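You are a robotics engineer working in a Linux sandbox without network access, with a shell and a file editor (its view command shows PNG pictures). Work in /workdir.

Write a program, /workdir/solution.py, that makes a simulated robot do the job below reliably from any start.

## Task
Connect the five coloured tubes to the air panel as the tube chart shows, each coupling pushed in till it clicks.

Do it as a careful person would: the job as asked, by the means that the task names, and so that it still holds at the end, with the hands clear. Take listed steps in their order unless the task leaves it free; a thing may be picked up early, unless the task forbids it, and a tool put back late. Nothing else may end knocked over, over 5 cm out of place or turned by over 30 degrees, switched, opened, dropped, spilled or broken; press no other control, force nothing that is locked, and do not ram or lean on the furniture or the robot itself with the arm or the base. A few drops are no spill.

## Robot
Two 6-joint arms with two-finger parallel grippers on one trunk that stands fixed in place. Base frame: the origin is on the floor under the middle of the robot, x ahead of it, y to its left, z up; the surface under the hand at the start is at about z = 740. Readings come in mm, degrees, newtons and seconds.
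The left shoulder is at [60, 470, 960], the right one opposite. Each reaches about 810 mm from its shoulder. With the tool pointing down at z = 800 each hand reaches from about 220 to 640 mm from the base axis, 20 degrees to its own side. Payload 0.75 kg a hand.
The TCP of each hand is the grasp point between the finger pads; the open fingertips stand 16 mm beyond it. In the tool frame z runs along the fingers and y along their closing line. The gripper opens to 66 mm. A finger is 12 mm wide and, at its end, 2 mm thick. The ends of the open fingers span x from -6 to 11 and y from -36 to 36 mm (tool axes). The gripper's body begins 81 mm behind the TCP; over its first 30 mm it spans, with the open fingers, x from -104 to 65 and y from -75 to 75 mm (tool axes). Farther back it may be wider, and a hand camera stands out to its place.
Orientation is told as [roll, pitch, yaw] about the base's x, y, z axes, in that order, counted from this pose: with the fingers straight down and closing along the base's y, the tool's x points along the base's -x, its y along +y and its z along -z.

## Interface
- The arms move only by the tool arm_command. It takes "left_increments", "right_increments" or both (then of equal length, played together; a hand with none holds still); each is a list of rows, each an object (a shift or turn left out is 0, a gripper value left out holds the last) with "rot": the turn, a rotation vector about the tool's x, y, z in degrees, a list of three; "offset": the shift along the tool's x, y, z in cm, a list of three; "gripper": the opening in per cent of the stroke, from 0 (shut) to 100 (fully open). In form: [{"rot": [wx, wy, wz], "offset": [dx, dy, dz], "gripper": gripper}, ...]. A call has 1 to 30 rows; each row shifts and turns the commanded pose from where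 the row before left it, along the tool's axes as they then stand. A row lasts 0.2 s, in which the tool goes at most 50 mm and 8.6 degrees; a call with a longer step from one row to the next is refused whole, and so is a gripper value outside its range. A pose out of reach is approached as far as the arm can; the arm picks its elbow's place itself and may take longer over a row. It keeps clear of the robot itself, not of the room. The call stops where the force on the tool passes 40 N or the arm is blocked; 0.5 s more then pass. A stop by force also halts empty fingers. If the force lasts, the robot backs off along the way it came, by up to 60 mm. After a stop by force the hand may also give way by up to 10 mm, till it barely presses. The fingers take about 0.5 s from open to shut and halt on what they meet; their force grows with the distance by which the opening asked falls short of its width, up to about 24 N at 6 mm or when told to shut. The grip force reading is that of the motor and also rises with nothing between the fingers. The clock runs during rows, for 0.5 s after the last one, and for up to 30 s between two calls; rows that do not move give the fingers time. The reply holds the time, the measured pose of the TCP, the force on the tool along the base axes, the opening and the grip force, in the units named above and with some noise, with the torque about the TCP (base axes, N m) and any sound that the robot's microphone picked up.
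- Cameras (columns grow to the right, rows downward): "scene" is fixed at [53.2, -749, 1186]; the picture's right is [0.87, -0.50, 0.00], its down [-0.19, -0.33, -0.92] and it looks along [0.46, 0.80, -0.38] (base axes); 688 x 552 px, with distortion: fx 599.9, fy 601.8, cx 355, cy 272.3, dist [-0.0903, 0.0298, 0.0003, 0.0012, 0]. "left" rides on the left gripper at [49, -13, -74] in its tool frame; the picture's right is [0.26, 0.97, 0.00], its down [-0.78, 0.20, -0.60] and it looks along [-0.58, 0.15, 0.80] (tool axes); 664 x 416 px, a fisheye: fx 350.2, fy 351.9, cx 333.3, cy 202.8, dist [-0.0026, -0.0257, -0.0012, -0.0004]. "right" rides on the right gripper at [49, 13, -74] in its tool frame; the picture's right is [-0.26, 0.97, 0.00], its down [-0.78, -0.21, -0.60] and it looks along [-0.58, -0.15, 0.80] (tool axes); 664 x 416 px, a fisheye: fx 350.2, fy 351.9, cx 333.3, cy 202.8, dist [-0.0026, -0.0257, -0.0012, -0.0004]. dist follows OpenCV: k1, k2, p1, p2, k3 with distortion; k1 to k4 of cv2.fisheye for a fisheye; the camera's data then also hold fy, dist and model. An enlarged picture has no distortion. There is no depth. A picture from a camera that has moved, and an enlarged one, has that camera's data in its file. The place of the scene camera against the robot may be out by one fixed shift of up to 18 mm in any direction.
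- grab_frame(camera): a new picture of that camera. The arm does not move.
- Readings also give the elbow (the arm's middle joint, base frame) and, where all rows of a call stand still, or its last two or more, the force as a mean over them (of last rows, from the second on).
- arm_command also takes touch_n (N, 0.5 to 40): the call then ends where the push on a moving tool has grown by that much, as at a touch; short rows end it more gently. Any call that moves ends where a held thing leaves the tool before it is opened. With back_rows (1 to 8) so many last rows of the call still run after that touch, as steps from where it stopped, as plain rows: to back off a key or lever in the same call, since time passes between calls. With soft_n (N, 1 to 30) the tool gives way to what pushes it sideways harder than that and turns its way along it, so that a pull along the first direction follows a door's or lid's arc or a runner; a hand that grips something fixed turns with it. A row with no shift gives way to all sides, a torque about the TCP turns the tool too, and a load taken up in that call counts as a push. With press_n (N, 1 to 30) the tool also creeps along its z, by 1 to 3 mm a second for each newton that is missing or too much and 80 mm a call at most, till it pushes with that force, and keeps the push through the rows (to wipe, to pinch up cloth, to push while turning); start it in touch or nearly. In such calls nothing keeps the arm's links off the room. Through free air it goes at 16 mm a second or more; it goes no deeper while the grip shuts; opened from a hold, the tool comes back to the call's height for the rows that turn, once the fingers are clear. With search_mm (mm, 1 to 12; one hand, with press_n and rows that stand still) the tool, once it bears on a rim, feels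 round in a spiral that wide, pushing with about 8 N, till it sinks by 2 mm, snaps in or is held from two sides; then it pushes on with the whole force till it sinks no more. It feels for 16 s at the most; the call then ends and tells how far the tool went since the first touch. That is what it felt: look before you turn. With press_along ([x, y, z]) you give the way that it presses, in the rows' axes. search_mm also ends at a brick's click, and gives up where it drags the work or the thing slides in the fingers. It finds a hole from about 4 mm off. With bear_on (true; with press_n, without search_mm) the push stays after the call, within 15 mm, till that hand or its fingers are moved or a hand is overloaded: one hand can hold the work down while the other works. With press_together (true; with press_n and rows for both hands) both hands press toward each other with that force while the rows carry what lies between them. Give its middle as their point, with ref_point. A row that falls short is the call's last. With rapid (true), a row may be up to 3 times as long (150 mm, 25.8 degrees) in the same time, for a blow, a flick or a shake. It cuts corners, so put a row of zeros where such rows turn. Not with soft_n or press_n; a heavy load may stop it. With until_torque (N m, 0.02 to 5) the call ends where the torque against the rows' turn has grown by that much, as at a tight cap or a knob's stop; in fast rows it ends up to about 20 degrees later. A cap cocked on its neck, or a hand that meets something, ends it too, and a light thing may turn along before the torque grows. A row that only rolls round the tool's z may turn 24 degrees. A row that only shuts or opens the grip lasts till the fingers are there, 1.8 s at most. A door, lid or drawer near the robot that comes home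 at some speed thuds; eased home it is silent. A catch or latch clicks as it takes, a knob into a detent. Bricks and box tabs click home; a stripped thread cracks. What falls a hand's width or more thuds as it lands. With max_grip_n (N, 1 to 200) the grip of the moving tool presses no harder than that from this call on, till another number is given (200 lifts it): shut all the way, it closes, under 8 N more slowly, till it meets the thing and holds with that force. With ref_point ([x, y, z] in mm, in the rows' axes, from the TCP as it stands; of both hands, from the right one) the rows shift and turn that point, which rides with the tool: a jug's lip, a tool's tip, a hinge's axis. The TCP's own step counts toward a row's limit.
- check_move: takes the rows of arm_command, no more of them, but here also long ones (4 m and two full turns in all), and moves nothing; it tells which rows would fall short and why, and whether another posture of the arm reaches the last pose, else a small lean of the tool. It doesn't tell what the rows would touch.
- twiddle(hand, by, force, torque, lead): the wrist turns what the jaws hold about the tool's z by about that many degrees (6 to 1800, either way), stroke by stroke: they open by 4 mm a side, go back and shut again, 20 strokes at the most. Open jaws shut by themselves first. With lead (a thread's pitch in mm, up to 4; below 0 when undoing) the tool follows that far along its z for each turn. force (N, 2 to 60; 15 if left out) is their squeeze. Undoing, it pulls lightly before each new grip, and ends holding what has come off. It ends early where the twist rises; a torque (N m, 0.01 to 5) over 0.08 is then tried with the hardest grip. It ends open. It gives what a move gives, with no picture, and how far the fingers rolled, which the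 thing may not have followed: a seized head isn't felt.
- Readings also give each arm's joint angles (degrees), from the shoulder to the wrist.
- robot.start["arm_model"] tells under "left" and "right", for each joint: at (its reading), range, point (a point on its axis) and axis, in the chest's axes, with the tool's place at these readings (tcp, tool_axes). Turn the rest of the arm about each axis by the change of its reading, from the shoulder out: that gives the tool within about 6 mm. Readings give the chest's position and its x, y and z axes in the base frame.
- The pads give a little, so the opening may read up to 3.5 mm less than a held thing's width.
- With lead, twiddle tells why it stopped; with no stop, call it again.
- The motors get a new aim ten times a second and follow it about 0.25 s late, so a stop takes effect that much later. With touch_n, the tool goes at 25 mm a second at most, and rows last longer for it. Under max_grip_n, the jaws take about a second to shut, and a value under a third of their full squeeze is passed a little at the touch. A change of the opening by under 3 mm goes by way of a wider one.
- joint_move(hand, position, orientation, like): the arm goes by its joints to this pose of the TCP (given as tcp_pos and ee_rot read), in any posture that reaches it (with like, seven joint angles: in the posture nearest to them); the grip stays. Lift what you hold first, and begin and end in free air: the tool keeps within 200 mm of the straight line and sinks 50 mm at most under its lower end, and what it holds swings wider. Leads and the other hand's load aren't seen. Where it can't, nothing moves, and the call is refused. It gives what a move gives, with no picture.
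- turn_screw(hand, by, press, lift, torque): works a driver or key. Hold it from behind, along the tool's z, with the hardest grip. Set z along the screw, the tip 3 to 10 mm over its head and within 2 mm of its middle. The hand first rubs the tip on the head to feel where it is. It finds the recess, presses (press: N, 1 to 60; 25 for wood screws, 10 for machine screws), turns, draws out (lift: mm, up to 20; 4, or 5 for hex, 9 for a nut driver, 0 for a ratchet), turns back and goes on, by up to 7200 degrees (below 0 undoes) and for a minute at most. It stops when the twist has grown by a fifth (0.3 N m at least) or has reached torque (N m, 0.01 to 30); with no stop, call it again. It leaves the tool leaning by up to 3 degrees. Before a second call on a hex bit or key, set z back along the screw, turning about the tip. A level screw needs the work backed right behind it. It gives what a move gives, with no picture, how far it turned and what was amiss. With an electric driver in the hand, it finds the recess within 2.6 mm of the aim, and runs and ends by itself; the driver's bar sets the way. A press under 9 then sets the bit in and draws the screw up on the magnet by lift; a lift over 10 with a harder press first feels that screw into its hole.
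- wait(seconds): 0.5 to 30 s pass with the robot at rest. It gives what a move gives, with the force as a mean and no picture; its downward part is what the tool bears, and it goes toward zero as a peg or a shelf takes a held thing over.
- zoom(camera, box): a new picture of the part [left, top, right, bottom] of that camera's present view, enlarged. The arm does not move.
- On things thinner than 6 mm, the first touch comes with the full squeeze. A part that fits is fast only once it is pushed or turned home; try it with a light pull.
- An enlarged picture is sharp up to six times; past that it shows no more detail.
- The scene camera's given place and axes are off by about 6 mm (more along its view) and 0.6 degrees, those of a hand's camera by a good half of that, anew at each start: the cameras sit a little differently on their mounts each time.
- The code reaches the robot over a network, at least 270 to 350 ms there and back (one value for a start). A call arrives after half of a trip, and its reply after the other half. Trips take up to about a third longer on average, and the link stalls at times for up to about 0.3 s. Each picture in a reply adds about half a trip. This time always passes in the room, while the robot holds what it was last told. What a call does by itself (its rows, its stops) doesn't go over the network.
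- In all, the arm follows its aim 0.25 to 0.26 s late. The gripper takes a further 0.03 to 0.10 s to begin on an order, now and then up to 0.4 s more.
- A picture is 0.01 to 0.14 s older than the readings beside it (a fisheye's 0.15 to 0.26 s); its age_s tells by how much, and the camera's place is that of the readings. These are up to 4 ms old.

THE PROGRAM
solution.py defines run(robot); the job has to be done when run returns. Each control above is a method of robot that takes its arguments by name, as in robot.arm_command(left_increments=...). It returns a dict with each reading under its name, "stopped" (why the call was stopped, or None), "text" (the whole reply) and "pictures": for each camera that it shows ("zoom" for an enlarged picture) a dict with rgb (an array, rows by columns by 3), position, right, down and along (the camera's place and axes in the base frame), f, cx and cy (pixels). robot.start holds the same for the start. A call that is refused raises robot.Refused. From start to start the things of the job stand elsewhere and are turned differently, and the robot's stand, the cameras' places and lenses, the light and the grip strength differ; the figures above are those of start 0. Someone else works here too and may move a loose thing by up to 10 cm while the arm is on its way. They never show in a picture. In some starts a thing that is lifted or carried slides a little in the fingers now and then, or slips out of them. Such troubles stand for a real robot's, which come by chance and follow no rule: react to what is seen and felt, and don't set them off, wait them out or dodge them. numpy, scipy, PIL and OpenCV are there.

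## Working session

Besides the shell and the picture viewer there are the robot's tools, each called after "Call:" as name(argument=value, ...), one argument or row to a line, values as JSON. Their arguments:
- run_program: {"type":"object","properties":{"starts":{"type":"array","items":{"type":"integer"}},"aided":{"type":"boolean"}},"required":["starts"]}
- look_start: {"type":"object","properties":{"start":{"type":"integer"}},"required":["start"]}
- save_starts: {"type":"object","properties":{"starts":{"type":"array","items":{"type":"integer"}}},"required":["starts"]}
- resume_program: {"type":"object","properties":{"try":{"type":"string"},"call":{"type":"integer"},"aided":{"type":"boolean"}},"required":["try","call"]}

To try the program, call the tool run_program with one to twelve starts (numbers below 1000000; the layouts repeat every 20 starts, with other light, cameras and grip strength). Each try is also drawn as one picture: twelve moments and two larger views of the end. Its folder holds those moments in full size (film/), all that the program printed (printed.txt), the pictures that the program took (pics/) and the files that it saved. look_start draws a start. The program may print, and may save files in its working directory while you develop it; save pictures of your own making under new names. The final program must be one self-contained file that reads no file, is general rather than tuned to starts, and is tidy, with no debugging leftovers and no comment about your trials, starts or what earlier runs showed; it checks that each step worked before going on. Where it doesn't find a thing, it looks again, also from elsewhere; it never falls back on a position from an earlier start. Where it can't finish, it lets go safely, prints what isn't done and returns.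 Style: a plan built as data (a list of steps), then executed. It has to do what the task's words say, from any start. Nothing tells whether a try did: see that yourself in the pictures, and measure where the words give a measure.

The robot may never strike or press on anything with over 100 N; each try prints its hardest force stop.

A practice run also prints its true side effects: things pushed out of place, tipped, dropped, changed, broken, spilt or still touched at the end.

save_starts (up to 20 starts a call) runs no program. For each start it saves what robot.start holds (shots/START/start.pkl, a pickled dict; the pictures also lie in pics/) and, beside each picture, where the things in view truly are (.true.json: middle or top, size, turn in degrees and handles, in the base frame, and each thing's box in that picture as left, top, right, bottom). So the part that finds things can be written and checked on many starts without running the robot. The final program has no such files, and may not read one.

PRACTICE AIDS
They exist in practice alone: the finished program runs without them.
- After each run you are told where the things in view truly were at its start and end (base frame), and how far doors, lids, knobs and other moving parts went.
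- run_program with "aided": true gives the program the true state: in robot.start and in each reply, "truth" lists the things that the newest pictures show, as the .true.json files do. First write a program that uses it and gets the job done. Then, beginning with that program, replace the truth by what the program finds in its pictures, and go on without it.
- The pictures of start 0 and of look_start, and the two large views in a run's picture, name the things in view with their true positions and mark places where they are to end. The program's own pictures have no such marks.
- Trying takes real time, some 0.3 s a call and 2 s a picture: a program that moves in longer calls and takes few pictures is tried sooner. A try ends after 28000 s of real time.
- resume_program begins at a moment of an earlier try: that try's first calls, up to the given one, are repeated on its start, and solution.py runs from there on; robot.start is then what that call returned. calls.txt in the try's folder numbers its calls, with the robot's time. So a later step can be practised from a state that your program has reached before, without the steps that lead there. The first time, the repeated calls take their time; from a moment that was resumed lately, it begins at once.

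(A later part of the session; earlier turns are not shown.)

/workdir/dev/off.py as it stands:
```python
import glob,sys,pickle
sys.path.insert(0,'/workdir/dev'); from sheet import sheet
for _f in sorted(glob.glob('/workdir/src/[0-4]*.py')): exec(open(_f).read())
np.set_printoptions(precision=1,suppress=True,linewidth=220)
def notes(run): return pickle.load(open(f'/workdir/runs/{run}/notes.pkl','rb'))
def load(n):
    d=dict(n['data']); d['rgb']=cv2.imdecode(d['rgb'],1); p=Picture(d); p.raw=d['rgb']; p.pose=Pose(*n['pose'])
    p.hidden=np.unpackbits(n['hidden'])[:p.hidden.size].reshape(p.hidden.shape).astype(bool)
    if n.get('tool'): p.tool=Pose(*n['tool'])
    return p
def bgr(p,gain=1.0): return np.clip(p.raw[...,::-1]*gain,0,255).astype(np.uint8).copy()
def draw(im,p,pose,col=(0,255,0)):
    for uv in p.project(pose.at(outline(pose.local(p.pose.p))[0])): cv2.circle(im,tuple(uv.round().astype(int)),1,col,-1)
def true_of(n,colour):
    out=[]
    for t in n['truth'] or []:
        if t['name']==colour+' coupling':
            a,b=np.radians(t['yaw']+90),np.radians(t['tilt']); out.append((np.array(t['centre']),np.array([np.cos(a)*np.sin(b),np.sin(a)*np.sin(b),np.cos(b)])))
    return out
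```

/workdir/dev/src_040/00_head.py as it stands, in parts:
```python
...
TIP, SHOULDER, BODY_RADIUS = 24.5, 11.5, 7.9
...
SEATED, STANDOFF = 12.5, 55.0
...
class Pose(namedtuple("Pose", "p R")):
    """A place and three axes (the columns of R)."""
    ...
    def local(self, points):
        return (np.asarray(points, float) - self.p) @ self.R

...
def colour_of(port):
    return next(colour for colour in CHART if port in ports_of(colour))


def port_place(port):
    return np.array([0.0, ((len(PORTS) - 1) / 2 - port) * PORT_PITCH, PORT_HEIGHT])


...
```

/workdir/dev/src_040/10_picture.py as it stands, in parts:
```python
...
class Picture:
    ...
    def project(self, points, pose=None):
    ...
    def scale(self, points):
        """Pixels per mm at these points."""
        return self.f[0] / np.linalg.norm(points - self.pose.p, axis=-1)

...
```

```bash
cd /workdir && grep "GAP\|push\|pull" runs/052_start230/dbg.txt | cut -c1-60,150-260 | grep -v "push" | tail -8; grep "GAP" runs/052_start230/dbg.txt | sed 's/np.int64//g' | cut -c1-170; sed -n '/^\[282\] MOVE/,/^\[323\]/p' runs/052_start230/dbg.txt | grep -v see | cut -c1-420; cat > dev/t39.py <<'E'
exec(open('dev/off.py').read())
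N=[n for n in notes(sys.argv[1]) if n['tag']=='gaps' and int(sys.argv[2]) in n['ports']]
ims=[]
for n in N:
    p=load(n); im=bgr(p); panel=Pose(*n['panel']); port=int(sys.argv[2])
    home=panel@Pose(port_place(port)+X*(SEATED-TIP),np.eye(3))
    print(n['n'],n['gaps'],[panel.local(c).round(1) for c,d in true_of(n,colour_of(port))])
    draw(im,p,home,(255,0,255)); uv=p.project(home.p).astype(int); r=int(32*p.scale(home.p))
    crop=cv2.getRectSubPix(im,(2*r,2*r),tuple(map(float,uv))); ims.append(cv2.resize(crop,(400,400)))
cv2.imwrite('v/a.png',np.hstack(ims))
E
python3 dev/t39.py 052_start230 3
```

```text
[668] GAP 2 blue 0.73 share 0.94 match 0.95 fix (array([ 0.5
[668] GAP 3 yellow 0.06 share 0.57 match 0.43 fix (array([ 0
[672] GAP 4 green -0.13 share 0.93 match 0.98 fix (array([ 0
[672] GAP 5 red 0.62 share 0.73 match 0.91 fix (array([ 0.2,
[675] GAP 6 black 0.25 share 0.93 match 0.81 fix (array([ 0.
[675] GAP 7 green -0.70 share 0.86 match 0.98 fix (array([ 0
[677] GAP 8 red 0.11 share 0.78 match 0.93 fix (array([ 1.1,
[677] GAP 9 black -0.30 share 0.96 match 0.86 fix (array([ 1
[559] GAP 8 red 0.13 share 0.78 match 0.94 fix (array([ 1. ,  0.3, -0.2]), ((184), (40))) err [ 0.7  5.4 -1.1] 1 pitch 0 head -3
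[559] GAP 9 black -0.31 share 0.94 match 0.86 fix (array([ 1. ,  0.3, -0.2]), ((184), (40))) err [ 1.8  6.2 -1.6] 1 pitch 1 head -1
[561] GAP 6 black 0.26 share 0.96 match 0.82 fix (array([ 1.1,  0.7, -0.8]), ((187), (39))) err [-0.8  6.4 -1.6] 1 pitch 1 head 2
[561] GAP 7 green -0.60 share 0.87 match 0.96 fix (array([ 1.1,  0.7, -0.8]), ((187), (39))) err [ 0.8  5.6 -1.5] 2 pitch -1 head 0
[563] GAP 4 green -0.16 share 0.94 match 0.98 fix (array([ 0.3,  0.4, -0.1]), ((187), (41))) err [-1.8  5.7 -1.5] 1 pitch 0 head 1
[563] GAP 5 red 0.62 share 0.73 match 0.92 fix (array([ 0.3,  0.4, -0.1]), ((187), (41))) err [-1.8  5.6 -1. ] 2 pitch -1 head 3
[565] GAP 2 blue 0.50 share 0.40 match 0.23 fix (array([-0.1,  0.2, -0.3]), ((165), (38))) err [-2.8  5.5 -0.4] 5 pitch 0 head 4
[565] GAP 3 yellow 2.29 share 0.66 match 0.69 fix (array([-0.1,  0.2, -0.3]), ((165), (38))) err [-3.9  6.4 -1.1] 1 pitch -2 head 2
[569] GAP 2 blue 0.79 share 0.95 match 0.97 fix (array([-0.1,  0.3, -0.3]), ((215), (46))) err [-3.1  5.7 -0.5] 3 pitch 1 head 1
[572] GAP 3 yellow 2.30 share 0.71 match 0.70 fix (array([ 0.6, -0.2, -0.5]), ((204), (36))) err [-3.9  6.4 -1.1] 1 pitch -2 head 2
[574] GAP 3 yellow 1.09 share 0.50 match 0.27 fix (array([-0.1, -0.2, -0.3]), ((132), (27))) err [-2.7  6.7 -1.4] 1 pitch 0 head 2
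[576] GAP 0 blue -0.63 share 0.94 match 0.94 fix (array([ 0.1,  0.5, -0.1]), ((181), (37))) err [-4.1  6.  -1.5] 1 pitch 0 head 1
[576] GAP 1 yellow -0.15 share 0.66 match 0.89 fix (array([ 0.1,  0.5, -0.1]), ((181), (37))) err [-3.9  6.3 -1.2] 2 pitch -2 head 1
[666] GAP 0 blue -0.55 share 0.92 match 0.94 fix (array([-0.1,  0.6, -0.4]), ((182), (37))) err [-4.1  5.9 -1.5] 1 pitch 0 head 1
[666] GAP 1 yellow -0.09 share 0.69 match 0.89 fix (array([-0.1,  0.6, -0.4]), ((182), (37))) err [-3.9  6.4 -1.2] 1 pitch -1 head 1
[668] GAP 2 blue 0.73 share 0.94 match 0.95 fix (array([ 0.5, -0.6,  0.3]), ((200), (41))) err [-3.   5.8 -0.5] 2 pitch 1 head 1
[668] GAP 3 yellow 0.06 share 0.57 match 0.43 fix (array([ 0.5, -0.6,  0.3]), ((200), (41))) err [-2.7  6.  -1.4] 1 pitch 0 head 1
[672] GAP 4 green -0.13 share 0.93 match 0.98 fix (array([ 0.2,  0.1, -0.3]), ((189), (39))) err [-1.8  5.7 -1.4] 1 pitch 0 head 1
[672] GAP 5 red 0.62 share 0.73 match 0.91 fix (array([ 0.2,  0.1, -0.3]), ((189), (39))) err [-1.8  5.6 -1. ] 2 pitch -1 head 2
[675] GAP 6 black 0.25 share 0.93 match 0.81 fix (array([ 0.3,  0.2, -0.4]), ((185), (39))) err [-0.8  6.4 -1.5] 1 pitch 1 head 2
[675] GAP 7 green -0.70 share 0.86 match 0.98 fix (array([ 0.3,  0.2, -0.4]), ((185), (39))) err [ 0.8  5.5 -1.6] 2 pitch -1 head 0
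[677] GAP 8 red 0.11 share 0.78 match 0.93 fix (array([ 1.1,  0.1, -0.3]), ((183), (39))) err [ 0.7  5.4 -1.2] 0 pitch 0 head -3
[677] GAP 9 black -0.30 share 0.96 match 0.86 fix (array([ 1.1,  0.1, -0.3]), ((183), (39))) err [ 1.8  6.1 -1.6] 1 pitch 1 head -1
[282] MOVE yellow left [-88.3  51.4  10.3] -41 port 3 spot None mate 0
[287]   examined [-87.   52.2   7.9] err [-2.2  5.4 -1.5] 1 pitch 0 head -40 share 0.76 score 1.00
[287]   crowd 0.00 of 0 0
[290]   down [-0.5 -1.7 -0.7] [-4.   4.7  1.1]
[291]   width 14.60 squeeze 29.70
[297]   held [ 3.3  0.1 14.4] moved [ 1.7  0.1 -0.3] 1.39 err [-3.8  6.5 -2.4] 3 pitch 2 head 0 share 0.92
[297]   port [-1.   0.6 -0.6] (np.int64(48), np.int64(34)) cost 0.84
[312]    TEXT ['heard: snap']
[312]   push True -1.5/-3(-0.2,-0.3) -0.4/-1(0.9,-0.4) 0.9/-0(-0.4,1.0) 1.2/0(-0.7,0.4) 3.0/3(-0.1,0.2) 3.5/2(0.4,0.2) 6.8/5(0.3,-0.0) 7.7/7(0.2,0.1) 8.3/10(0.2,0.2) 9.0/11(0.1,-0.0) 11.1/9(-0.1,-0.5) 12.3/10(0.0,-0.5)
[314]   pull -0.59 -5.53
[316]   opened [ 0.1 -0.3 -0.2]
[320]   room {1: 610.0, -1: 718.0}
565 {2: None, 3: np.float64(2.2944938393904097)} [array([ -8.1, 185.8,  41.4]), array([-10.5,  75.8,  41.4])]
572 {3: np.float64(2.298538612624519)} [array([ -8.1, 185.8,  41.4]), array([-10.5,  75.8,  41.4])]
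574 {3: None} [array([ -8.1, 185.8,  41.4]), array([-10.5,  75.8,  41.4])]
668 {2: np.float64(0.7326641464395887), 3: np.float64(0.060210221181486626)} [array([ -8.1, 185.8,  41.4]), array([-9.5, 76.8, 41.4])]
```

View /workdir/v/a.png

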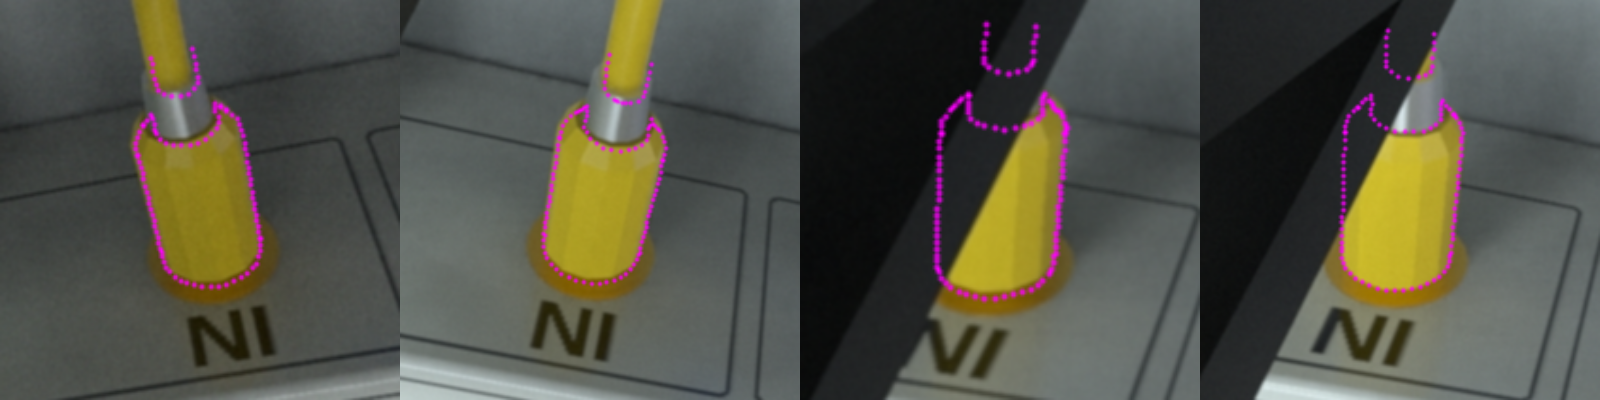

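```bash
cd /workdir && ls && ls src dev | head -100 && wc -l src/* && cat dev/build.sh
```

```text
dbg.txt
dev
pics
runs
shots
solution.py
src
start0
v
dev:
base.py
build.sh
cam.py
coarse.pkl
exp1.py
exp2.py
exp20.py
exp21.py
exp22.py
exp23.py
exp24.py
exp25.py
exp26.py
exp27.py
exp3.py
exp_head.py
final_024.py
final_030.py
final_033.py
final_040.py
hist.py
kin.py
layouts.pkl
mk.sh
off.py
panel.py
pp.py
push1.py
push2.py
rec.py
scenecal.pkl
sheet.py
src_013
src_015
src_017
src_022
src_024
src_030
src_033
src_040
t1.py
t10.py
t11.py
t12.py
t13.py
t14.py
t15.py
t16.py
t17.py
t2.py
t20.py
t21.py
t22.py
t23.py
t24.py
t25.py
t26.py
t27.py
t28.py
t3.py
t30.py
t31.py
t32.py
t33.py
t34.py
t35.py
t36.py
t37.py
t38.py
t39.py
t4.py
t5.py
t6.py
t7.py
t8.py
t9.py
track.pkl

src:
00_head.py
10_picture.py
20_panel.py
30_coupling.py
40_arm.py
45_plan.py
50_job.py
  173 src/00_head.py
  133 src/10_picture.py
  143 src/20_panel.py
  239 src/30_coupling.py
  300 src/40_arm.py
  290 src/45_plan.py
  526 src/50_job.py
 1804 total
#!/bin/bash
cd /workdir
if [ "$1" = final ]; then cat src/[0-5]*.py | grep -v '# DEV$' > solution.py; else cat src/[0-4]*.py dev/rec.py src/5*.py > solution.py; fi
python3 -c "import ast;ast.parse(open('solution.py').read())" && wc -l solution.py
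```

```bash
cd /workdir && diff -r dev/src_040 src
```

```text
diff -r dev/src_040/45_plan.py src/45_plan.py
8a9
>     FINGERTIPS = lattice(FINGER[0, 1:3], (-NARROW / 2, NARROW / 2), FINGER[:1, 0])
34a36,39
>     def sunk(self, tool, clearance):
>         """How far the hand has to rise for its open fingertips to be that clear of the table."""
>         return max(0, TABLE_Z + clearance - tool.at(self.FINGERTIPS)[:, 2].min())
> 
38d42
<         tips = lattice(FINGER[0, 1:3], (-NARROW / 2, NARROW / 2), FINGER[:1, 0])
42,43c46
<             sunk = max(0, TABLE_Z + 0.7 - tool.at(tips)[:, 2].min())
<             tool = tool.shifted(R[:, 2] * sunk / min(R[2, 2], -0.1))
---
>             tool = tool.shifted(R[:, 2] * self.sunk(tool, 0.7) / min(R[2, 2], -0.1))
diff -r dev/src_040/50_job.py src/50_job.py
337a338
>         dbg("  opened", arm.force)  # DEV
361a363
>         target = target.shifted(self.bench.sunk(target, 4) * Z)
363a366
>         dbg("  laid", self.bench.panel.local(target.p), "roll", round(math.degrees(math.asin(target.R[2, 1]))), "raised", (target @ held).p[2] - spot.p[2], arm.force)  # DEV
```

```bash
cd /workdir && cat src/50_job.py
```

```text
# ---------------------------------------------------------------- the job

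class Job:
    """The steps of the job, with what is known so far about the panel and the tubes."""

    # Views of the panel's end on the arm's own side: how far along it, how high above the ports, distance, lean.
    END_VIEWS = [(170, 105, 170, 35), (120, 110, 190, 35), (230, 100, 190, 30), (260, 60, 200, 30), (60, 90, 210, 35), (180, 130, 150, 35)]
    # Views for calibration: y toward the arm's own side, distance, lean, roll, yaw.
    PANEL_VIEWS = [(90, 200, 10, 0, 0), (200, 110, 5, -15, 10), (150, 125, 30, 5, 30),
                   (60, 100, 28, 22, -5), (10, 170, 20, 5, 30), (170, 150, 15, 15, -30)]
    # Views of the table (panel frame): x, y, height, lean.
    TABLE_VIEWS = [(-215, y, 290, -14) if k % 2 else (-190, y, 290, 0) for k, y in enumerate(range(-420, 421, 140))]
    MORE_VIEWS = ([(-120, y, 180, 8) for y in np.arange(-520, 521, 130)]
                  + [(-260, y, 260, -5) for y in np.arange(-480, 481, 240)])

    def __init__(self, robot):
        self.robot = robot
        self.arms = [Arm(robot, hand) for hand in SIDES]
        self.calibration = self.bench = self.planner = self.holding = None
        self.ends = {colour: [] for colour in CHART}
        self.last_seen = {colour: 0.0 for colour in CHART}
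        self.laid_aside = {colour: [] for colour in CHART}
        self.troubles, self.efforts, self.crossed = [], Counter(), set()
        self.inspected = False

    def use(self, arm):
        """Get the other arm out of this one's way."""
        for other in self.arms:
            if other is not arm:
                other.park()
        return arm

    def nearer_arm(self, y):
        working = [arm for arm in self.arms if not arm.parked and y * arm.side > -30]
        return self.use(working[0] if working else max(self.arms, key=lambda arm: y * arm.side))

    def open_ports(self, colour):
        return [port for port in ports_of(colour) if not self.bench or port not in self.bench.seated]

    def trouble(self, kind, place):
        """How often that kind of thing has gone wrong at that place."""
        return sum(kind == other and np.linalg.norm((place - where)[:2]) < 15 for other, where in self.troubles)

    # ------------------------------------------------ finding the panel

    def overviews(self):
        yield Picture(self.robot.start["pictures"]["scene"])
        for arm in self.arms:
            arm.park()
        yield Picture(self.robot.grab_frame(camera="scene")["pictures"]["scene"])
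        for x, arm in product((330.0, 250.0, 410.0), self.arms):
            self.use(arm).over(Pose(np.array([x, arm.side * 60, 1050]), tool_axes(5)), CLEAR_Z, STROKE)
            yield arm.look()

    def view_panel(self, arm, panel, across, above, distance, lean, roll=0, yaw=0):
        """A picture of the panel's front, aimed between the open fingers at a point above the ports."""
        for _ in range(30):
            R = panel.R @ turn(Z * math.radians(-arm.side * yaw)) @ tool_axes(lean, -arm.side * roll)
            tool = Pose(panel.at([0, across, PORT_HEIGHT + above]) + distance * R @ unit(arm.mount.p), R)
            if arm.chain.strain(tool) < np.inf:
                break
            if np.linalg.norm(tool.p - arm.chain.hand * R[:, 2] - arm.chain.shoulder) > 500:
                across += 10 * arm.side
            else:
                lean = max(0, lean - 3)
        self.use(arm).go(tool, opening=STROKE)
        return arm.look()

    def first_fix(self, arm, panel):
        """An arm's first picture with a fix on the panel. The end of the row, seen twice, tells which port is which."""
        def fix_from(shift):
            picture.pose = start.shifted(shift)
            return fix_on_panel(picture, panel, picture.tool.p + shift, 12, 3, 22)

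        shifts, evidence = lattice((0, -25, 25), (0, -PORT_PITCH / 2, PORT_PITCH / 2), [0]) @ panel.R.T, 0
        for across, *view in self.END_VIEWS:
            picture = self.view_panel(arm, panel.shifted(-shifts[0] * [1, 0, 0]), arm.side * across, *view)
            note("cal", picture, panel=tuple(panel), width=arm.width)  # DEV
            start = picture.pose
            fix = max(filter(None, map(fix_from, shifts)), key=lambda fix: fix.rings, default=None)
            dbg("first", arm.hand, fix and (fix.pivot - picture.tool.p, fix[3:]))  # DEV
            if fix and fix.rings > 50 and (len(shifts) > 1 or np.linalg.norm(fix.pivot - picture.tool.p - shifts[0]) < 20):
                picture.pose, shifts = fix.pose, [fix.pivot - picture.tool.p]
                evidence = evidence + miscounts(picture, panel)
                second, best = np.sort(evidence)[-2:]
                fix = best - second > 1.5 and fix_from(shifts[0] + MISCOUNTS[evidence.argmax()] * PORT_PITCH * panel.R[:, 1])
                dbg("INDEX", MISCOUNTS[evidence.argmax()], best - second, fix and (fix.pivot - picture.tool.p, fix[3:]))  # DEV
                if fix:
                    return picture, fix
        return None, None

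    def find_panel(self):
        for overview in self.overviews():
            score, panel = spot_panel(overview)
            dbg("panel", score, panel.p)  # DEV
            if score > 8:
                picture, fix = self.first_fix(self.nearer_arm(panel.p[1]), panel)
                if fix:
                    amiss = (picture.tool.p - fix.pivot) * [1, 1, 0]
                    self.calibration = Calibration(self.arms, panel.shifted(amiss - np.clip(amiss / 2, -8, 8)))
                    return
        raise Setback("the panel was not found")

    def calibrate(self, hand):
        """Learn how far that arm and its camera are from their readings."""
        arm, calibration, good = self.arms[list(SIDES).index(hand)], self.calibration, 0
        picture, fix = self.first_fix(arm, calibration.panel)
        views = self.PANEL_VIEWS + [(y + 40, 140, *angles) for y, _, *angles in self.PANEL_VIEWS]
        for y, *view in views if fix else ():
            if fix and fix.marks > 100:
                good += calibration.add(arm, picture.q, fix)
                dbg(hand, fix.pivot - picture.tool.p, fix[3:], good)  # DEV
            if good > len(self.PANEL_VIEWS):
                break
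            picture = self.view_panel(arm, calibration.panel, np.clip(arm.side * y - calibration.panel.p[1], -190, 190), 0, *view)
            fix = fix_on_panel(picture, calibration.panel, picture.tool.p, *((5, 2, 12) if good else (12, 3, 26)))
        dbg("CAL", hand, good, np.degrees(arm.errors[:8]), arm.errors[8:11], calibration.panel.p, math.degrees(heading(calibration.panel.R[:, 0])))  # DEV
        if good < 3:
            raise Setback(f"the {hand} camera could not make out the panel")

    # ------------------------------------------------ finding the tubes

    def notice(self, picture, colours):
        """Bring what is known of these tubes' loose ends up to date with the picture."""
        around = lattice((-25, 0, 25), (-25, 0, 25), [0])

        def in_view(end):
            points = end.place + around
            return in_plain_view(picture, points).all() and np.isfinite(sample(picture.colours["dark"], picture.project(points))).all()

        def is_seated(end, colour):
            sight = unit(end.place - picture.pose.p)
            places = [self.bench.at_port(port).at(-X * back) for port in self.bench.seated & set(ports_of(colour)) for back in (0, 15, 30)]
            return any(np.linalg.norm(np.cross(place - end.place, sight)) < 9 for place in places)

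        for colour in colours:
            found = [end for end in spot_couplings(picture, colour, self.bench.panel) if end.score > 0.5 and not is_seated(end, colour)]
            self.ends[colour] = distinct(found + [end for end in self.ends[colour] if end.score > 0.8 or not in_view(end)])
            dbg_ends(self, colour, found)  # DEV
        note("notice", picture, colours=list(colours), ends={c: [tuple(e) for e in self.ends[c]] for c in colours}, panel=tuple(self.bench.panel))  # DEV

    def view_table(self, view, colours):
        *place, lean = view
        target = self.bench.panel @ Pose(np.array(place, float), tool_axes(lean))
        arm = self.nearer_arm(target.p[1])
        arm.over(target, CLEAR_Z, STROKE)
        picture = arm.look()
        self.notice(picture, colours)
        self.crossed |= crossings(picture, self.bench.panel)
        if arm.side * place[1] > 380 and place[2] > 250:
            self.bench.room[arm.side] = bare_stretch(picture, self.bench.panel, arm.side) or self.bench.room[arm.side]
            dbg("  room", self.bench.room)  # DEV

    def survey(self):
        """A first look over the whole table."""
        self.bench = Bench(self.arms, self.calibration.panel)
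        self.planner = Planner(self.bench)
        for view in self.TABLE_VIEWS:
            self.view_table(view, CHART)
        for colour, ends in self.ends.items():
            self.last_seen[colour] = float(np.mean([self.bench.panel.local(end.place)[1] for end in ends[:2]] or 0))

    def find(self, colour, colours):
        """How the tube lies: it is looked for where it was last seen, then farther afield. None if it is not found."""
        wanted, y = len(self.open_ports(colour)), self.last_seen[colour]
        views = [(-185, y, 260, 0)] + sorted(self.TABLE_VIEWS + self.MORE_VIEWS, key=lambda view: abs(view[1] - y))
        for number, view in enumerate(views + [None]):
            ends = [end for end in self.ends[colour] if self.trouble("sight", end.place) < 3]
            ends = [end for end in ends if np.linalg.norm(end.place - ends[0].place) < 270][:wanted]
            if (len(ends) == wanted and ends[-1].score > (0.72 if number < 3 else 0.5)) or (ends and number >= 6) or not view:
                break
            self.view_table(view, colours)
        if not ends:
            print(f"{colour} tube: no loose end was found")
            self.efforts[colour] += 4
            return None
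        left = np.cross(Z, sum(end.axis for end in ends))
        ends.sort(key=lambda end: -(end.place - 60 * end.axis) @ left)
        doubts = [self.trouble("grasp", end.place) + self.trouble("sight", end.place) + max(0, 0.85 - end.score) for end in ends]
        lies_on = [lower for upper, lower in self.crossed if upper == colour]
        been_at, mates = [step.spot for step in self.laid_aside[colour]], [step.mate for step in self.laid_aside[colour]]
        lie = Lie([self.bench.panel.inverse() @ along(end.place, end.axis) for end in ends], doubts, lies_on, been_at)
        if lie.closed:
            # Hooked ends only part when the upper one is lifted, so the two take turns.
            lie.doubts = [doubt + 3 * mates.count(mate) for doubt, mate in zip(doubts, (-1, 1))]
        self.last_seen[colour] = float(np.mean([end.p[1] for end in lie.ends]))
        return lie

    # ------------------------------------------------ working through the tubes

    def next_steps(self, colours):
        """A plan from how the tubes lie now; one that is plugged in at one end comes first."""
        for colour in colours:
            lie = len(self.open_ports(colour)) == 1 and self.find(colour, [colour])
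            if lie:
                return self.planner.finish(colour, lie)
        side = next((arm.side for arm in self.arms if not arm.parked), 1)
        loose = sorted((colour for colour in colours if len(self.open_ports(colour)) == 2), key=lambda colour: -side * self.last_seen[colour])
        lies = {colour: self.find(colour, loose) for colour in loose}
        steps = self.planner.plan({colour: lie for colour, lie in lies.items() if lie})
        dbg("PLAN", [f"{a[:3]}/{b[:3]}" for a, b in self.crossed if a in loose and b in loose], " ".join(f"{s.colour[:3]}{s.arm.hand[0].upper()}" + (f"{s.port}" if s.port is not None else f"@{s.spot:.0f}") + {0: "", 1: "<", -1: ">"}[s.mate] for s in steps))  # DEV
        if not steps:
            self.efforts.update({colour: 4 for colour in lies if lies[colour]})
        return steps

    def connect_tubes(self, patience):
        """Carry out the first step of a fresh plan, again and again, as each may disturb other tubes.

        A tube is left alone once it has taken that many efforts in all."""
        self.troubles = [(kind, place) for kind, place in self.troubles if kind != "sight"]
        while colours := [colour for colour in CHART if self.open_ports(colour) and self.efforts[colour] < patience]:
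            steps = []
            try:
                steps = self.next_steps(colours)
                for step in steps[:1]:
                    self.efforts[step.colour] += 1
                    self.perform(step)
            except (Setback, ValueError) as setback:
                print(f"{steps[0].colour} tube: {setback}" if steps else setback)
                dbg("SETBACK", setback, "" if isinstance(setback, Setback) else traceback.format_exc())  # DEV
                if not steps:
                    self.efforts.update(colours)
                self.let_go()
            self.ends = {colour: [] for colour in CHART}

    def perform(self, step):
        dbg("MOVE", step.colour, step.arm.hand, self.bench.panel.local(step.end.p), round(math.degrees(heading(step.end.R[:, 0]))), "port", step.port, "spot", step.spot, "mate", step.mate)  # DEV
        if step.port is None and abs(step.spot) > 380:
            self.view_table((-190, step.spot, 290, 0), [])
            if not self.planner.has_room(step.spot, int(step.mate > 0)):
                raise Setback("there is no room to lay it aside")
        self.use(step.arm)
        self.inspected = False
        if self.trouble("grasp", step.end.p) + self.trouble("sight", step.end.p) // 2 > self.trouble("tug", step.end.p):
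            self.tug(step)
        elif step.port is None:
            self.lay_aside(step)
        else:
            self.plug(step)

    # ------------------------------------------------ picking up and laying down

    def grasps(self, step, frame, offsets=(0,)):
        """The grasps of the coupling at the frame that suit the step: (cost, pose)."""
        bench, arm, grasps = self.bench, step.arm, []
        leans = {lean: ((lean - 20) / 20) ** 2 for lean in bench.LOOSE_LEANS} if step.port is None else bench.plugging(arm, step.port, bench.seated)
        for (lean, onward), offset in product(leans.items(), offsets):
            cost, tool = bench.grasp(arm, frame, lean, bench.seated, bench.GRIP_AT + offset)
            grasps.append((cost + onward + abs(offset) / 5, tool))
        if cheapest(grasps)[0] == np.inf and step.port is None:
            grasps = bench.loose_grasps(arm, frame, bench.seated)
        if cheapest(grasps)[0] == np.inf:
            self.troubles.append(("grasp", step.end.p))
            raise Setback("the hand has no room at the coupling")
        return [grasp for grasp in grasps if grasp[0] < np.inf]

    def examine(self, step):
        """Look at the coupling from two sides, other ones each time. Gives its pose and the pictures."""
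< truncated lines 260-262 >
...h.radians(roll) * frame.R[:, 0]]
        tool = cheapest(self.grasps(step, frame))[1].moved(sway, frame.p)
        aside = 60 * (np.sign(-roll * tool.R[:, 1] @ frame.R[:, 1]) or np.sign(tool.local(arm.chain.shoulder)[1]))
        arm.over(Pose(tool.at([8, aside, -120]), tool.R), CLEAR_Z - 20, STROKE)
        first = arm.look(frame.p, 190)
        self.ends[colour] = []
        self.notice(first, [colour])
        end = cheapest((np.linalg.norm(end.place - frame.p) - 40 * end.score, end) for end in self.ends[colour]
                       if np.linalg.norm(end.place - frame.p) < 42 and end.axis @ frame.R[:, 0] > 0.7)[1]
        if end:
            tool = cheapest(self.grasps(step, along(end.place, end.axis)))[1].moved(sway, end.place)
            rise = max(0.0, frame.p[2] - end.place[2], 0.7 * np.linalg.norm(frame.p - end.place) - 5)
            arm.go(Pose(tool.at([22, 0, -68 - rise]), tool.R))
            second = arm.look(end.place, 120)
            frame, share = triangulate(first, second, colour, end)
            score = min(match(picture, colour, frame) for picture in (first, second))
            note("examine", second, colour=colour, frame=tuple(frame), end=tuple(end), panel=tuple(self.bench.panel))  # DEV
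            dbg("  examined", self.bench.panel.local(frame.p), "err", *dbg_err(self, colour, frame), "share", share, "score", score)  # DEV
            if share > 0.4 and score > 0.45:
                return along(frame.p, frame.R[:, 0]), (first, second)
        self.troubles.append(("sight", step.end.p))
        raise Setback("the coupling is not where it seemed to be")

    def close_on(self, arm, tool, narrowest, widest):
        """Go down to the pose and shut the fingers; they must then hold something of that width."""
        down = tool.R[:, 2]
        arm.go(tool.shifted(-48 * down), opening=NARROW)
        arm.go(tool.shifted(-19 * down), step=10)
        arm.go(tool, step=6)
        short = (tool.p - arm.pose.p) @ down
        dbg("  down", tool.local(arm.pose.p), arm.force)  # DEV
        push = -arm.force @ down
        if short > 1.5 or push > 9:
            arm.nudge(np.r_[-max(short - 1, 0.4 * (push - 7)) * down, 0, 0, 0])
            dbg("  eased", tool.local(arm.pose.p), arm.force)  # DEV
        arm.grip(0)
        dbg("  width", arm.width, "squeeze", arm.squeeze)  # DEV
        if not narrowest < arm.width < widest:
            raise Setback("the fingers did not close on the right thing")

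    def pick(self, step):
        """Grip the step's coupling by its body. Gives its pose in the fingers."""
        frame, pictures = self.examine(step)
        own = [(frame.at(X * s), 10 if abs(s + 1) < 14 else 6) for s in np.arange(-46, 12, 2.0)]
        views = [(picture, clutter(picture, step.colour, own)) for picture in pictures]
        grasps = [(cost, crowding(views, tool, NARROW), tool) for cost, tool in self.grasps(step, frame, (0, -4, 3))]
        crowd, tool = min(grasps, key=lambda grasp: grasp[0] + grasp[1] / 100)[1:]
        dbg("  crowd", crowd, "of", round(min(g[1] for g in grasps)), round(max(g[1] for g in grasps)))  # DEV
        failed = self.trouble("grasp", step.end.p)
        self.troubles.append(("grasp", step.end.p))
        if crowd > 400 * 2 ** failed:
            raise Setback("another tube is in the fingers' way")
        self.close_on(step.arm, tool, 12.5, 17.5)
        self.troubles.pop()
        self.crossed = {pair for pair in self.crossed if step.colour not in pair}
        self.holding, pose = step, step.arm.pose
        return in_fingers(pose.local(frame.p), frame.R[:, 0] @ pose.R)

    def carry(self, step, target):
        """Bring the hand to the target. A tube with both ends loose is lifted clear of all the others."""
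        arm, panel = step.arm, self.bench.panel
        arm.back_off(45)
        if step.mate:
            x, y, _ = panel.local(arm.pose.p)
            arm.go(Pose(panel.at([np.clip(x, -110, -60), y, 0]), arm.pose.R).at_height(HANGING_Z))
            beside = target.shifted(step.mate * (0 if step.port is None else LEAD) * self.bench.left)
            arm.go(beside.at_height(HANGING_Z), beside.at_height(STANDING_Z), target, step=15)
        else:
            arm.over(target, TETHERED_Z if np.linalg.norm(target.p - arm.pose.p) < 130 else CLEAR_Z)
        if arm.width < 12:
            raise Setback("the coupling slipped out of the fingers")
        self.last_seen[step.colour] = float(panel.local(target.p)[1] + step.mate * (U_WIDTH / 2 if step.port is None else LANDING))

    def release(self, arm):
        self.holding = None
        arm.grip(NARROW + 2)
        dbg("  opened", arm.force)  # DEV
        arm.back_off(55)

    def let_go(self):
        """Lay down whatever is held, and lift the hands off the table."""
        for _, arm in product(range(2), self.arms):
            try:
                if self.holding and self.holding.arm is arm:
                    x, y, z = self.bench.panel.local(arm.pose.p)
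                    self.last_seen[self.holding.colour] = float(y + self.holding.mate * U_WIDTH / 2)
                    for height in (z, 24) if arm.width > 2 else ():
                        arm.go(Pose(self.bench.panel.at([min(x, -80), y, height]), arm.pose.R), step=12)
                if arm.width < NARROW + 5 or arm.pose.p[2] < TETHERED_Z - 15:
                    self.release(arm)
                    arm.grip(STROKE)
            except Setback:
                self.holding = None

    def lay_aside(self, step):
        arm, held = step.arm, self.pick(step)
        self.laid_aside[step.colour].append(step)
        spot = self.bench.panel @ along([Planner.SPOT_X, step.spot - step.mate * U_WIDTH / 2, BODY_RADIUS + 2], X)
        target = self.bench.hold(arm, spot, held, self.bench.seated)[1] @ held.inverse()
        if target.R[0, 0] > 0:
            target = (spot @ Pose(np.zeros(3), turn(Z * math.pi))) @ held.inverse()
        target = target.shifted(self.bench.sunk(target, 4) * Z)
        self.carry(step, target.shifted(12 * Z))
        arm.go(target, step=6)
        dbg("  laid", self.bench.panel.local(target.p), "roll", round(math.degrees(math.asin(target.R[2, 1]))), "raised", (target @ held).p[2] - spot.p[2], arm.force)  # DEV
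        self.release(arm)

    def tug(self, step):
        """Draw a hemmed-in coupling out by its tube. The fingers stay outside the arches."""
        colour, arm, end = step[:3]
        self.troubles.append(("tug", end.p))
        arm.over(Pose(end.at(-90 * X) - 20 * X, DOWN).at_height(900), CLEAR_Z, STROKE)
        picture = arm.look()
        path = trace_tube(picture, colour, end)
        views = [(picture, clutter(picture, colour, [(point, 6.5) for point in path]))]
        on_tube = np.nan_to_num(sample(picture.colours[colour], picture.project(path)))
        choices = []
        for k in range(6, len(path) - 2, 2):
            pulling, way = self.planner.pull(colour, arm, end.p, path[k], 5 * k)
            if on_tube[k - 1:k + 2].min() > 0.5 and pulling < np.inf:
                cost, tool = cheapest(self.bench.loose_grasps(arm, along(path[k], unit(path[k - 2] - path[k + 2])), self.bench.seated))
                choices.append((cost + pulling + crowding(views, tool, NARROW) / 150 + abs(k - 10) / 8, (tool, way)))
        cost, choice = cheapest(choices)
        note("tug", picture, colour=colour, path=path, tool=choice and tuple(choice[0]), way=choice and choice[1])  # DEV
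        dbg("TUG", cost, choice and (self.bench.panel.local(choice[0].p), choice[1]))  # DEV
        if cost == np.inf:
            raise Setback("the tube offers no hold")
        tool, way = choice
        arm.over(tool.shifted(-60 * tool.R[:, 2]), TETHERED_Z)
        self.close_on(arm, tool.shifted(-Z), 1.5, 9)
        arm.go(*(tool.shifted(by) for by in (12 * Z, 12 * Z + way, 6 * Z + way)), step=12)
        self.release(arm)

    # ------------------------------------------------ plugging in

    def plug(self, step):
        """Take the coupling to its port and push it in till it clicks."""
        held = self.pick(step)
        seat = self.bench.hold(step.arm, self.bench.at_port(step.port), held, self.bench.seated)[1]
        self.carry(step, seat.shifted(-STANDOFF * self.bench.inward) @ held.inverse())
        plugging = self.insert(step, held, seat)
        self.plugged(step, plugging)
        if not plugging.clicked:
            self.secure(step.port, None, doubtful=True)

    def insert(self, step, held, seat):
        for side, up in ((0, 0), (0, 0), (0, 1.3), (0, -1.3), (1.3, 0), (-1.3, 0)):
            held, seat = self.line_up(step, held, seat)
            plugging = Plugging(step.arm, held, seat.shifted(self.bench.panel.R @ [0, side, up]))
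            if plugging.push(plugging.approach()):
                return plugging
        raise Setback(f"the coupling would not go into {PORTS[step.port]}")

    def plugged(self, step, plugging):
        self.bench.seated |= {step.port}
        self.release(step.arm)
        print(f"{step.colour} tube: {'clicked into' if plugging.clicked else 'holds without a click in'} {PORTS[step.port]}")

    def line_up(self, step, held, seat):
        """Hold the coupling before its port and measure both in one picture. Gives held and the seat anew."""
        arm, bench, mouth = step.arm, self.bench, self.bench.panel.at(port_place(step.port))
        for _ in range(3):
            arm.go(seat.shifted(-(SEATED + 22) * bench.inward) @ held.inverse(), step=10)
            picture = arm.look((arm.pose @ held).at(X * 8), 90)
            before, (held, share) = held, find_held(picture, step.colour, held)
            note("held", picture, colour=step.colour, held=tuple(before), new=tuple(held), panel=tuple(bench.panel), port=step.port)  # DEV
            dbg("  held", held.p, "moved", held.p - before.p, math.degrees(before.angle_to(held)), "err", *dbg_err(self, step.colour, picture.tool @ held), "share", share)  # DEV
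            if share < 0.4:
                raise Setback("the coupling is not seen in the fingers")
            fix = fix_on_panel(picture, bench.panel, mouth, 1.5, 0.3)
            shift = mouth - fix.pivot if fix and fix.rings >= 12 else np.zeros(3)
            cost, seat = bench.hold(arm, bench.at_port(step.port), held, bench.seated)
            dbg("  port", shift, fix and fix[3:], "cost", cost)  # DEV
            if cost == np.inf:
                raise Setback("the coupling has slid too far in the fingers")
            seat = seat.shifted(shift)
            if arm.pose.angle_to(seat @ held.inverse()) < 0.1 and np.linalg.norm(held.p - before.p) < 5:
                break
        return held, seat

    # ------------------------------------------------ the end

    def gaps(self, ports, lean):
        """How far the couplings stand out of these neighbouring ports; None for one that is not seen."""
        panel = self.bench.panel
        mouth = panel.at(np.mean([port_place(port) for port in ports], axis=0))
        arm, R = self.nearer_arm(mouth[1]), panel.R @ tool_axes(lean)
        arm.over(Pose(mouth - 12 * self.bench.inward + 75 * R @ unit(arm.mount.p), R), TETHERED_Z + 20, STROKE)
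        picture, gaps = arm.look(mouth, 150), {}
        fix = fix_on_panel(picture, panel, mouth, 2, 0.5)
        picture.pose = fix.pose if fix else picture.pose
        for port in ports:
            colour, home = colour_of(port), self.bench.at_port(port)
            guess = max((home.shifted(-out * self.bench.inward) for out in range(13)), key=lambda pose: match(picture, colour, pose))
            pose, share = refine_coupling([picture], colour, guess, guess, (3, 0.7, 0.2, 0.03, 0.05))
            gaps[port] = -home.local(pose.p)[0] if share > 0.3 and match(picture, colour, pose) > 0.4 else None
            dbg("GAP", port, colour, -home.local(pose.p)[0], "share", share, "match", match(picture, colour, pose), "fix", fix and (mouth - fix.pivot, fix[3:]), "err", *dbg_err(self, colour, pose))  # DEV
        note("gaps", picture, ports=ports, gaps=gaps, panel=tuple(panel))  # DEV
        return gaps

    def inspect(self):
        """Look at every coupling in its port."""
        if self.inspected:
            return
        self.inspected, side = True, next((arm.side for arm in self.arms if not arm.parked), 1)
        for first in range(0, len(PORTS), 2)[::side]:
            for port, gap in self.gaps([first, first + 1], 0).items():
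                if port in self.bench.seated:
                    self.secure(port, gap)

    def secure(self, port, gap, doubtful=False):
        """A coupling that stands out of its port, or is doubtful, is gripped anew and pushed home; an empty port is open again."""
        for lean in (10, -8):
            if gap is None or gap > 1.5:
                gap = self.gaps([port], lean)[port]
        if doubtful or gap is None or gap > 1.5:
            self.bench.seated -= {port}
            self.last_seen[colour_of(port)] = port_place(port)[1]
            print(f"{colour_of(port)} tube: may be loose in {PORTS[port]}")
            if gap is not None:
                self.reseat(port, gap)

    def reseat(self, port, gap):
        bench = self.bench
        _, (arm, lean) = cheapest((cost, (arm, lean)) for arm in self.arms for lean, cost in bench.plugging(arm, port, bench.seated).items())
        held = bench.nominal(lean)
        seat = bench.hold(arm, bench.at_port(port), held, bench.seated)[1]
        step, plugging = Step(colour_of(port), arm, seat, port, None, 0), Plugging(arm, held, seat)
        self.inspected = False
        try:
            tool = plugging.tool_at(SEATED - gap)
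            self.use(arm).over(tool.shifted(-60 * tool.R[:, 2]), TETHERED_Z + 20)
            self.close_on(arm, tool, 12.5, 17.5)
            self.holding = step
            self.plugged(step, plugging if plugging.push(plugging.resistance) else self.insert(step, held, seat))
        except Setback as setback:
            print(f"{step.colour} tube: {setback}")
            self.let_go()

    def withdraw(self):
        self.let_go()
        for arm in self.arms:
            arm.park()
        for arm in self.arms:
            arm.go(Pose(np.array([320.0, arm.side * 220, HANGING_Z]), DOWN))


def run(robot):
    robot = Recorder(robot)  # DEV
    job = Job(robot)
    plan = [(job.find_panel,), (job.calibrate, "left"), (job.calibrate, "right"), (job.survey,)]
    for patience in (14, 18, 22, 26):
        plan += [(job.connect_tubes, patience), (job.inspect,)]
    plan += [(job.withdraw,)]
    try:
        for step, *arguments in plan:
            step(*arguments)
    except Exception as trouble:
        print(f"Giving up: {trouble}")
        dbg("GIVING UP", traceback.format_exc())  # DEV
        job.let_go()
    finally:  # DEV
        finish(job)  # DEV
    missing = [f"{colour} tube to {PORTS[port]}" for colour in CHART for port in job.open_ports(colour)]
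    print("Not done: " + ", ".join(missing) if missing else "All five tubes are connected.")
```

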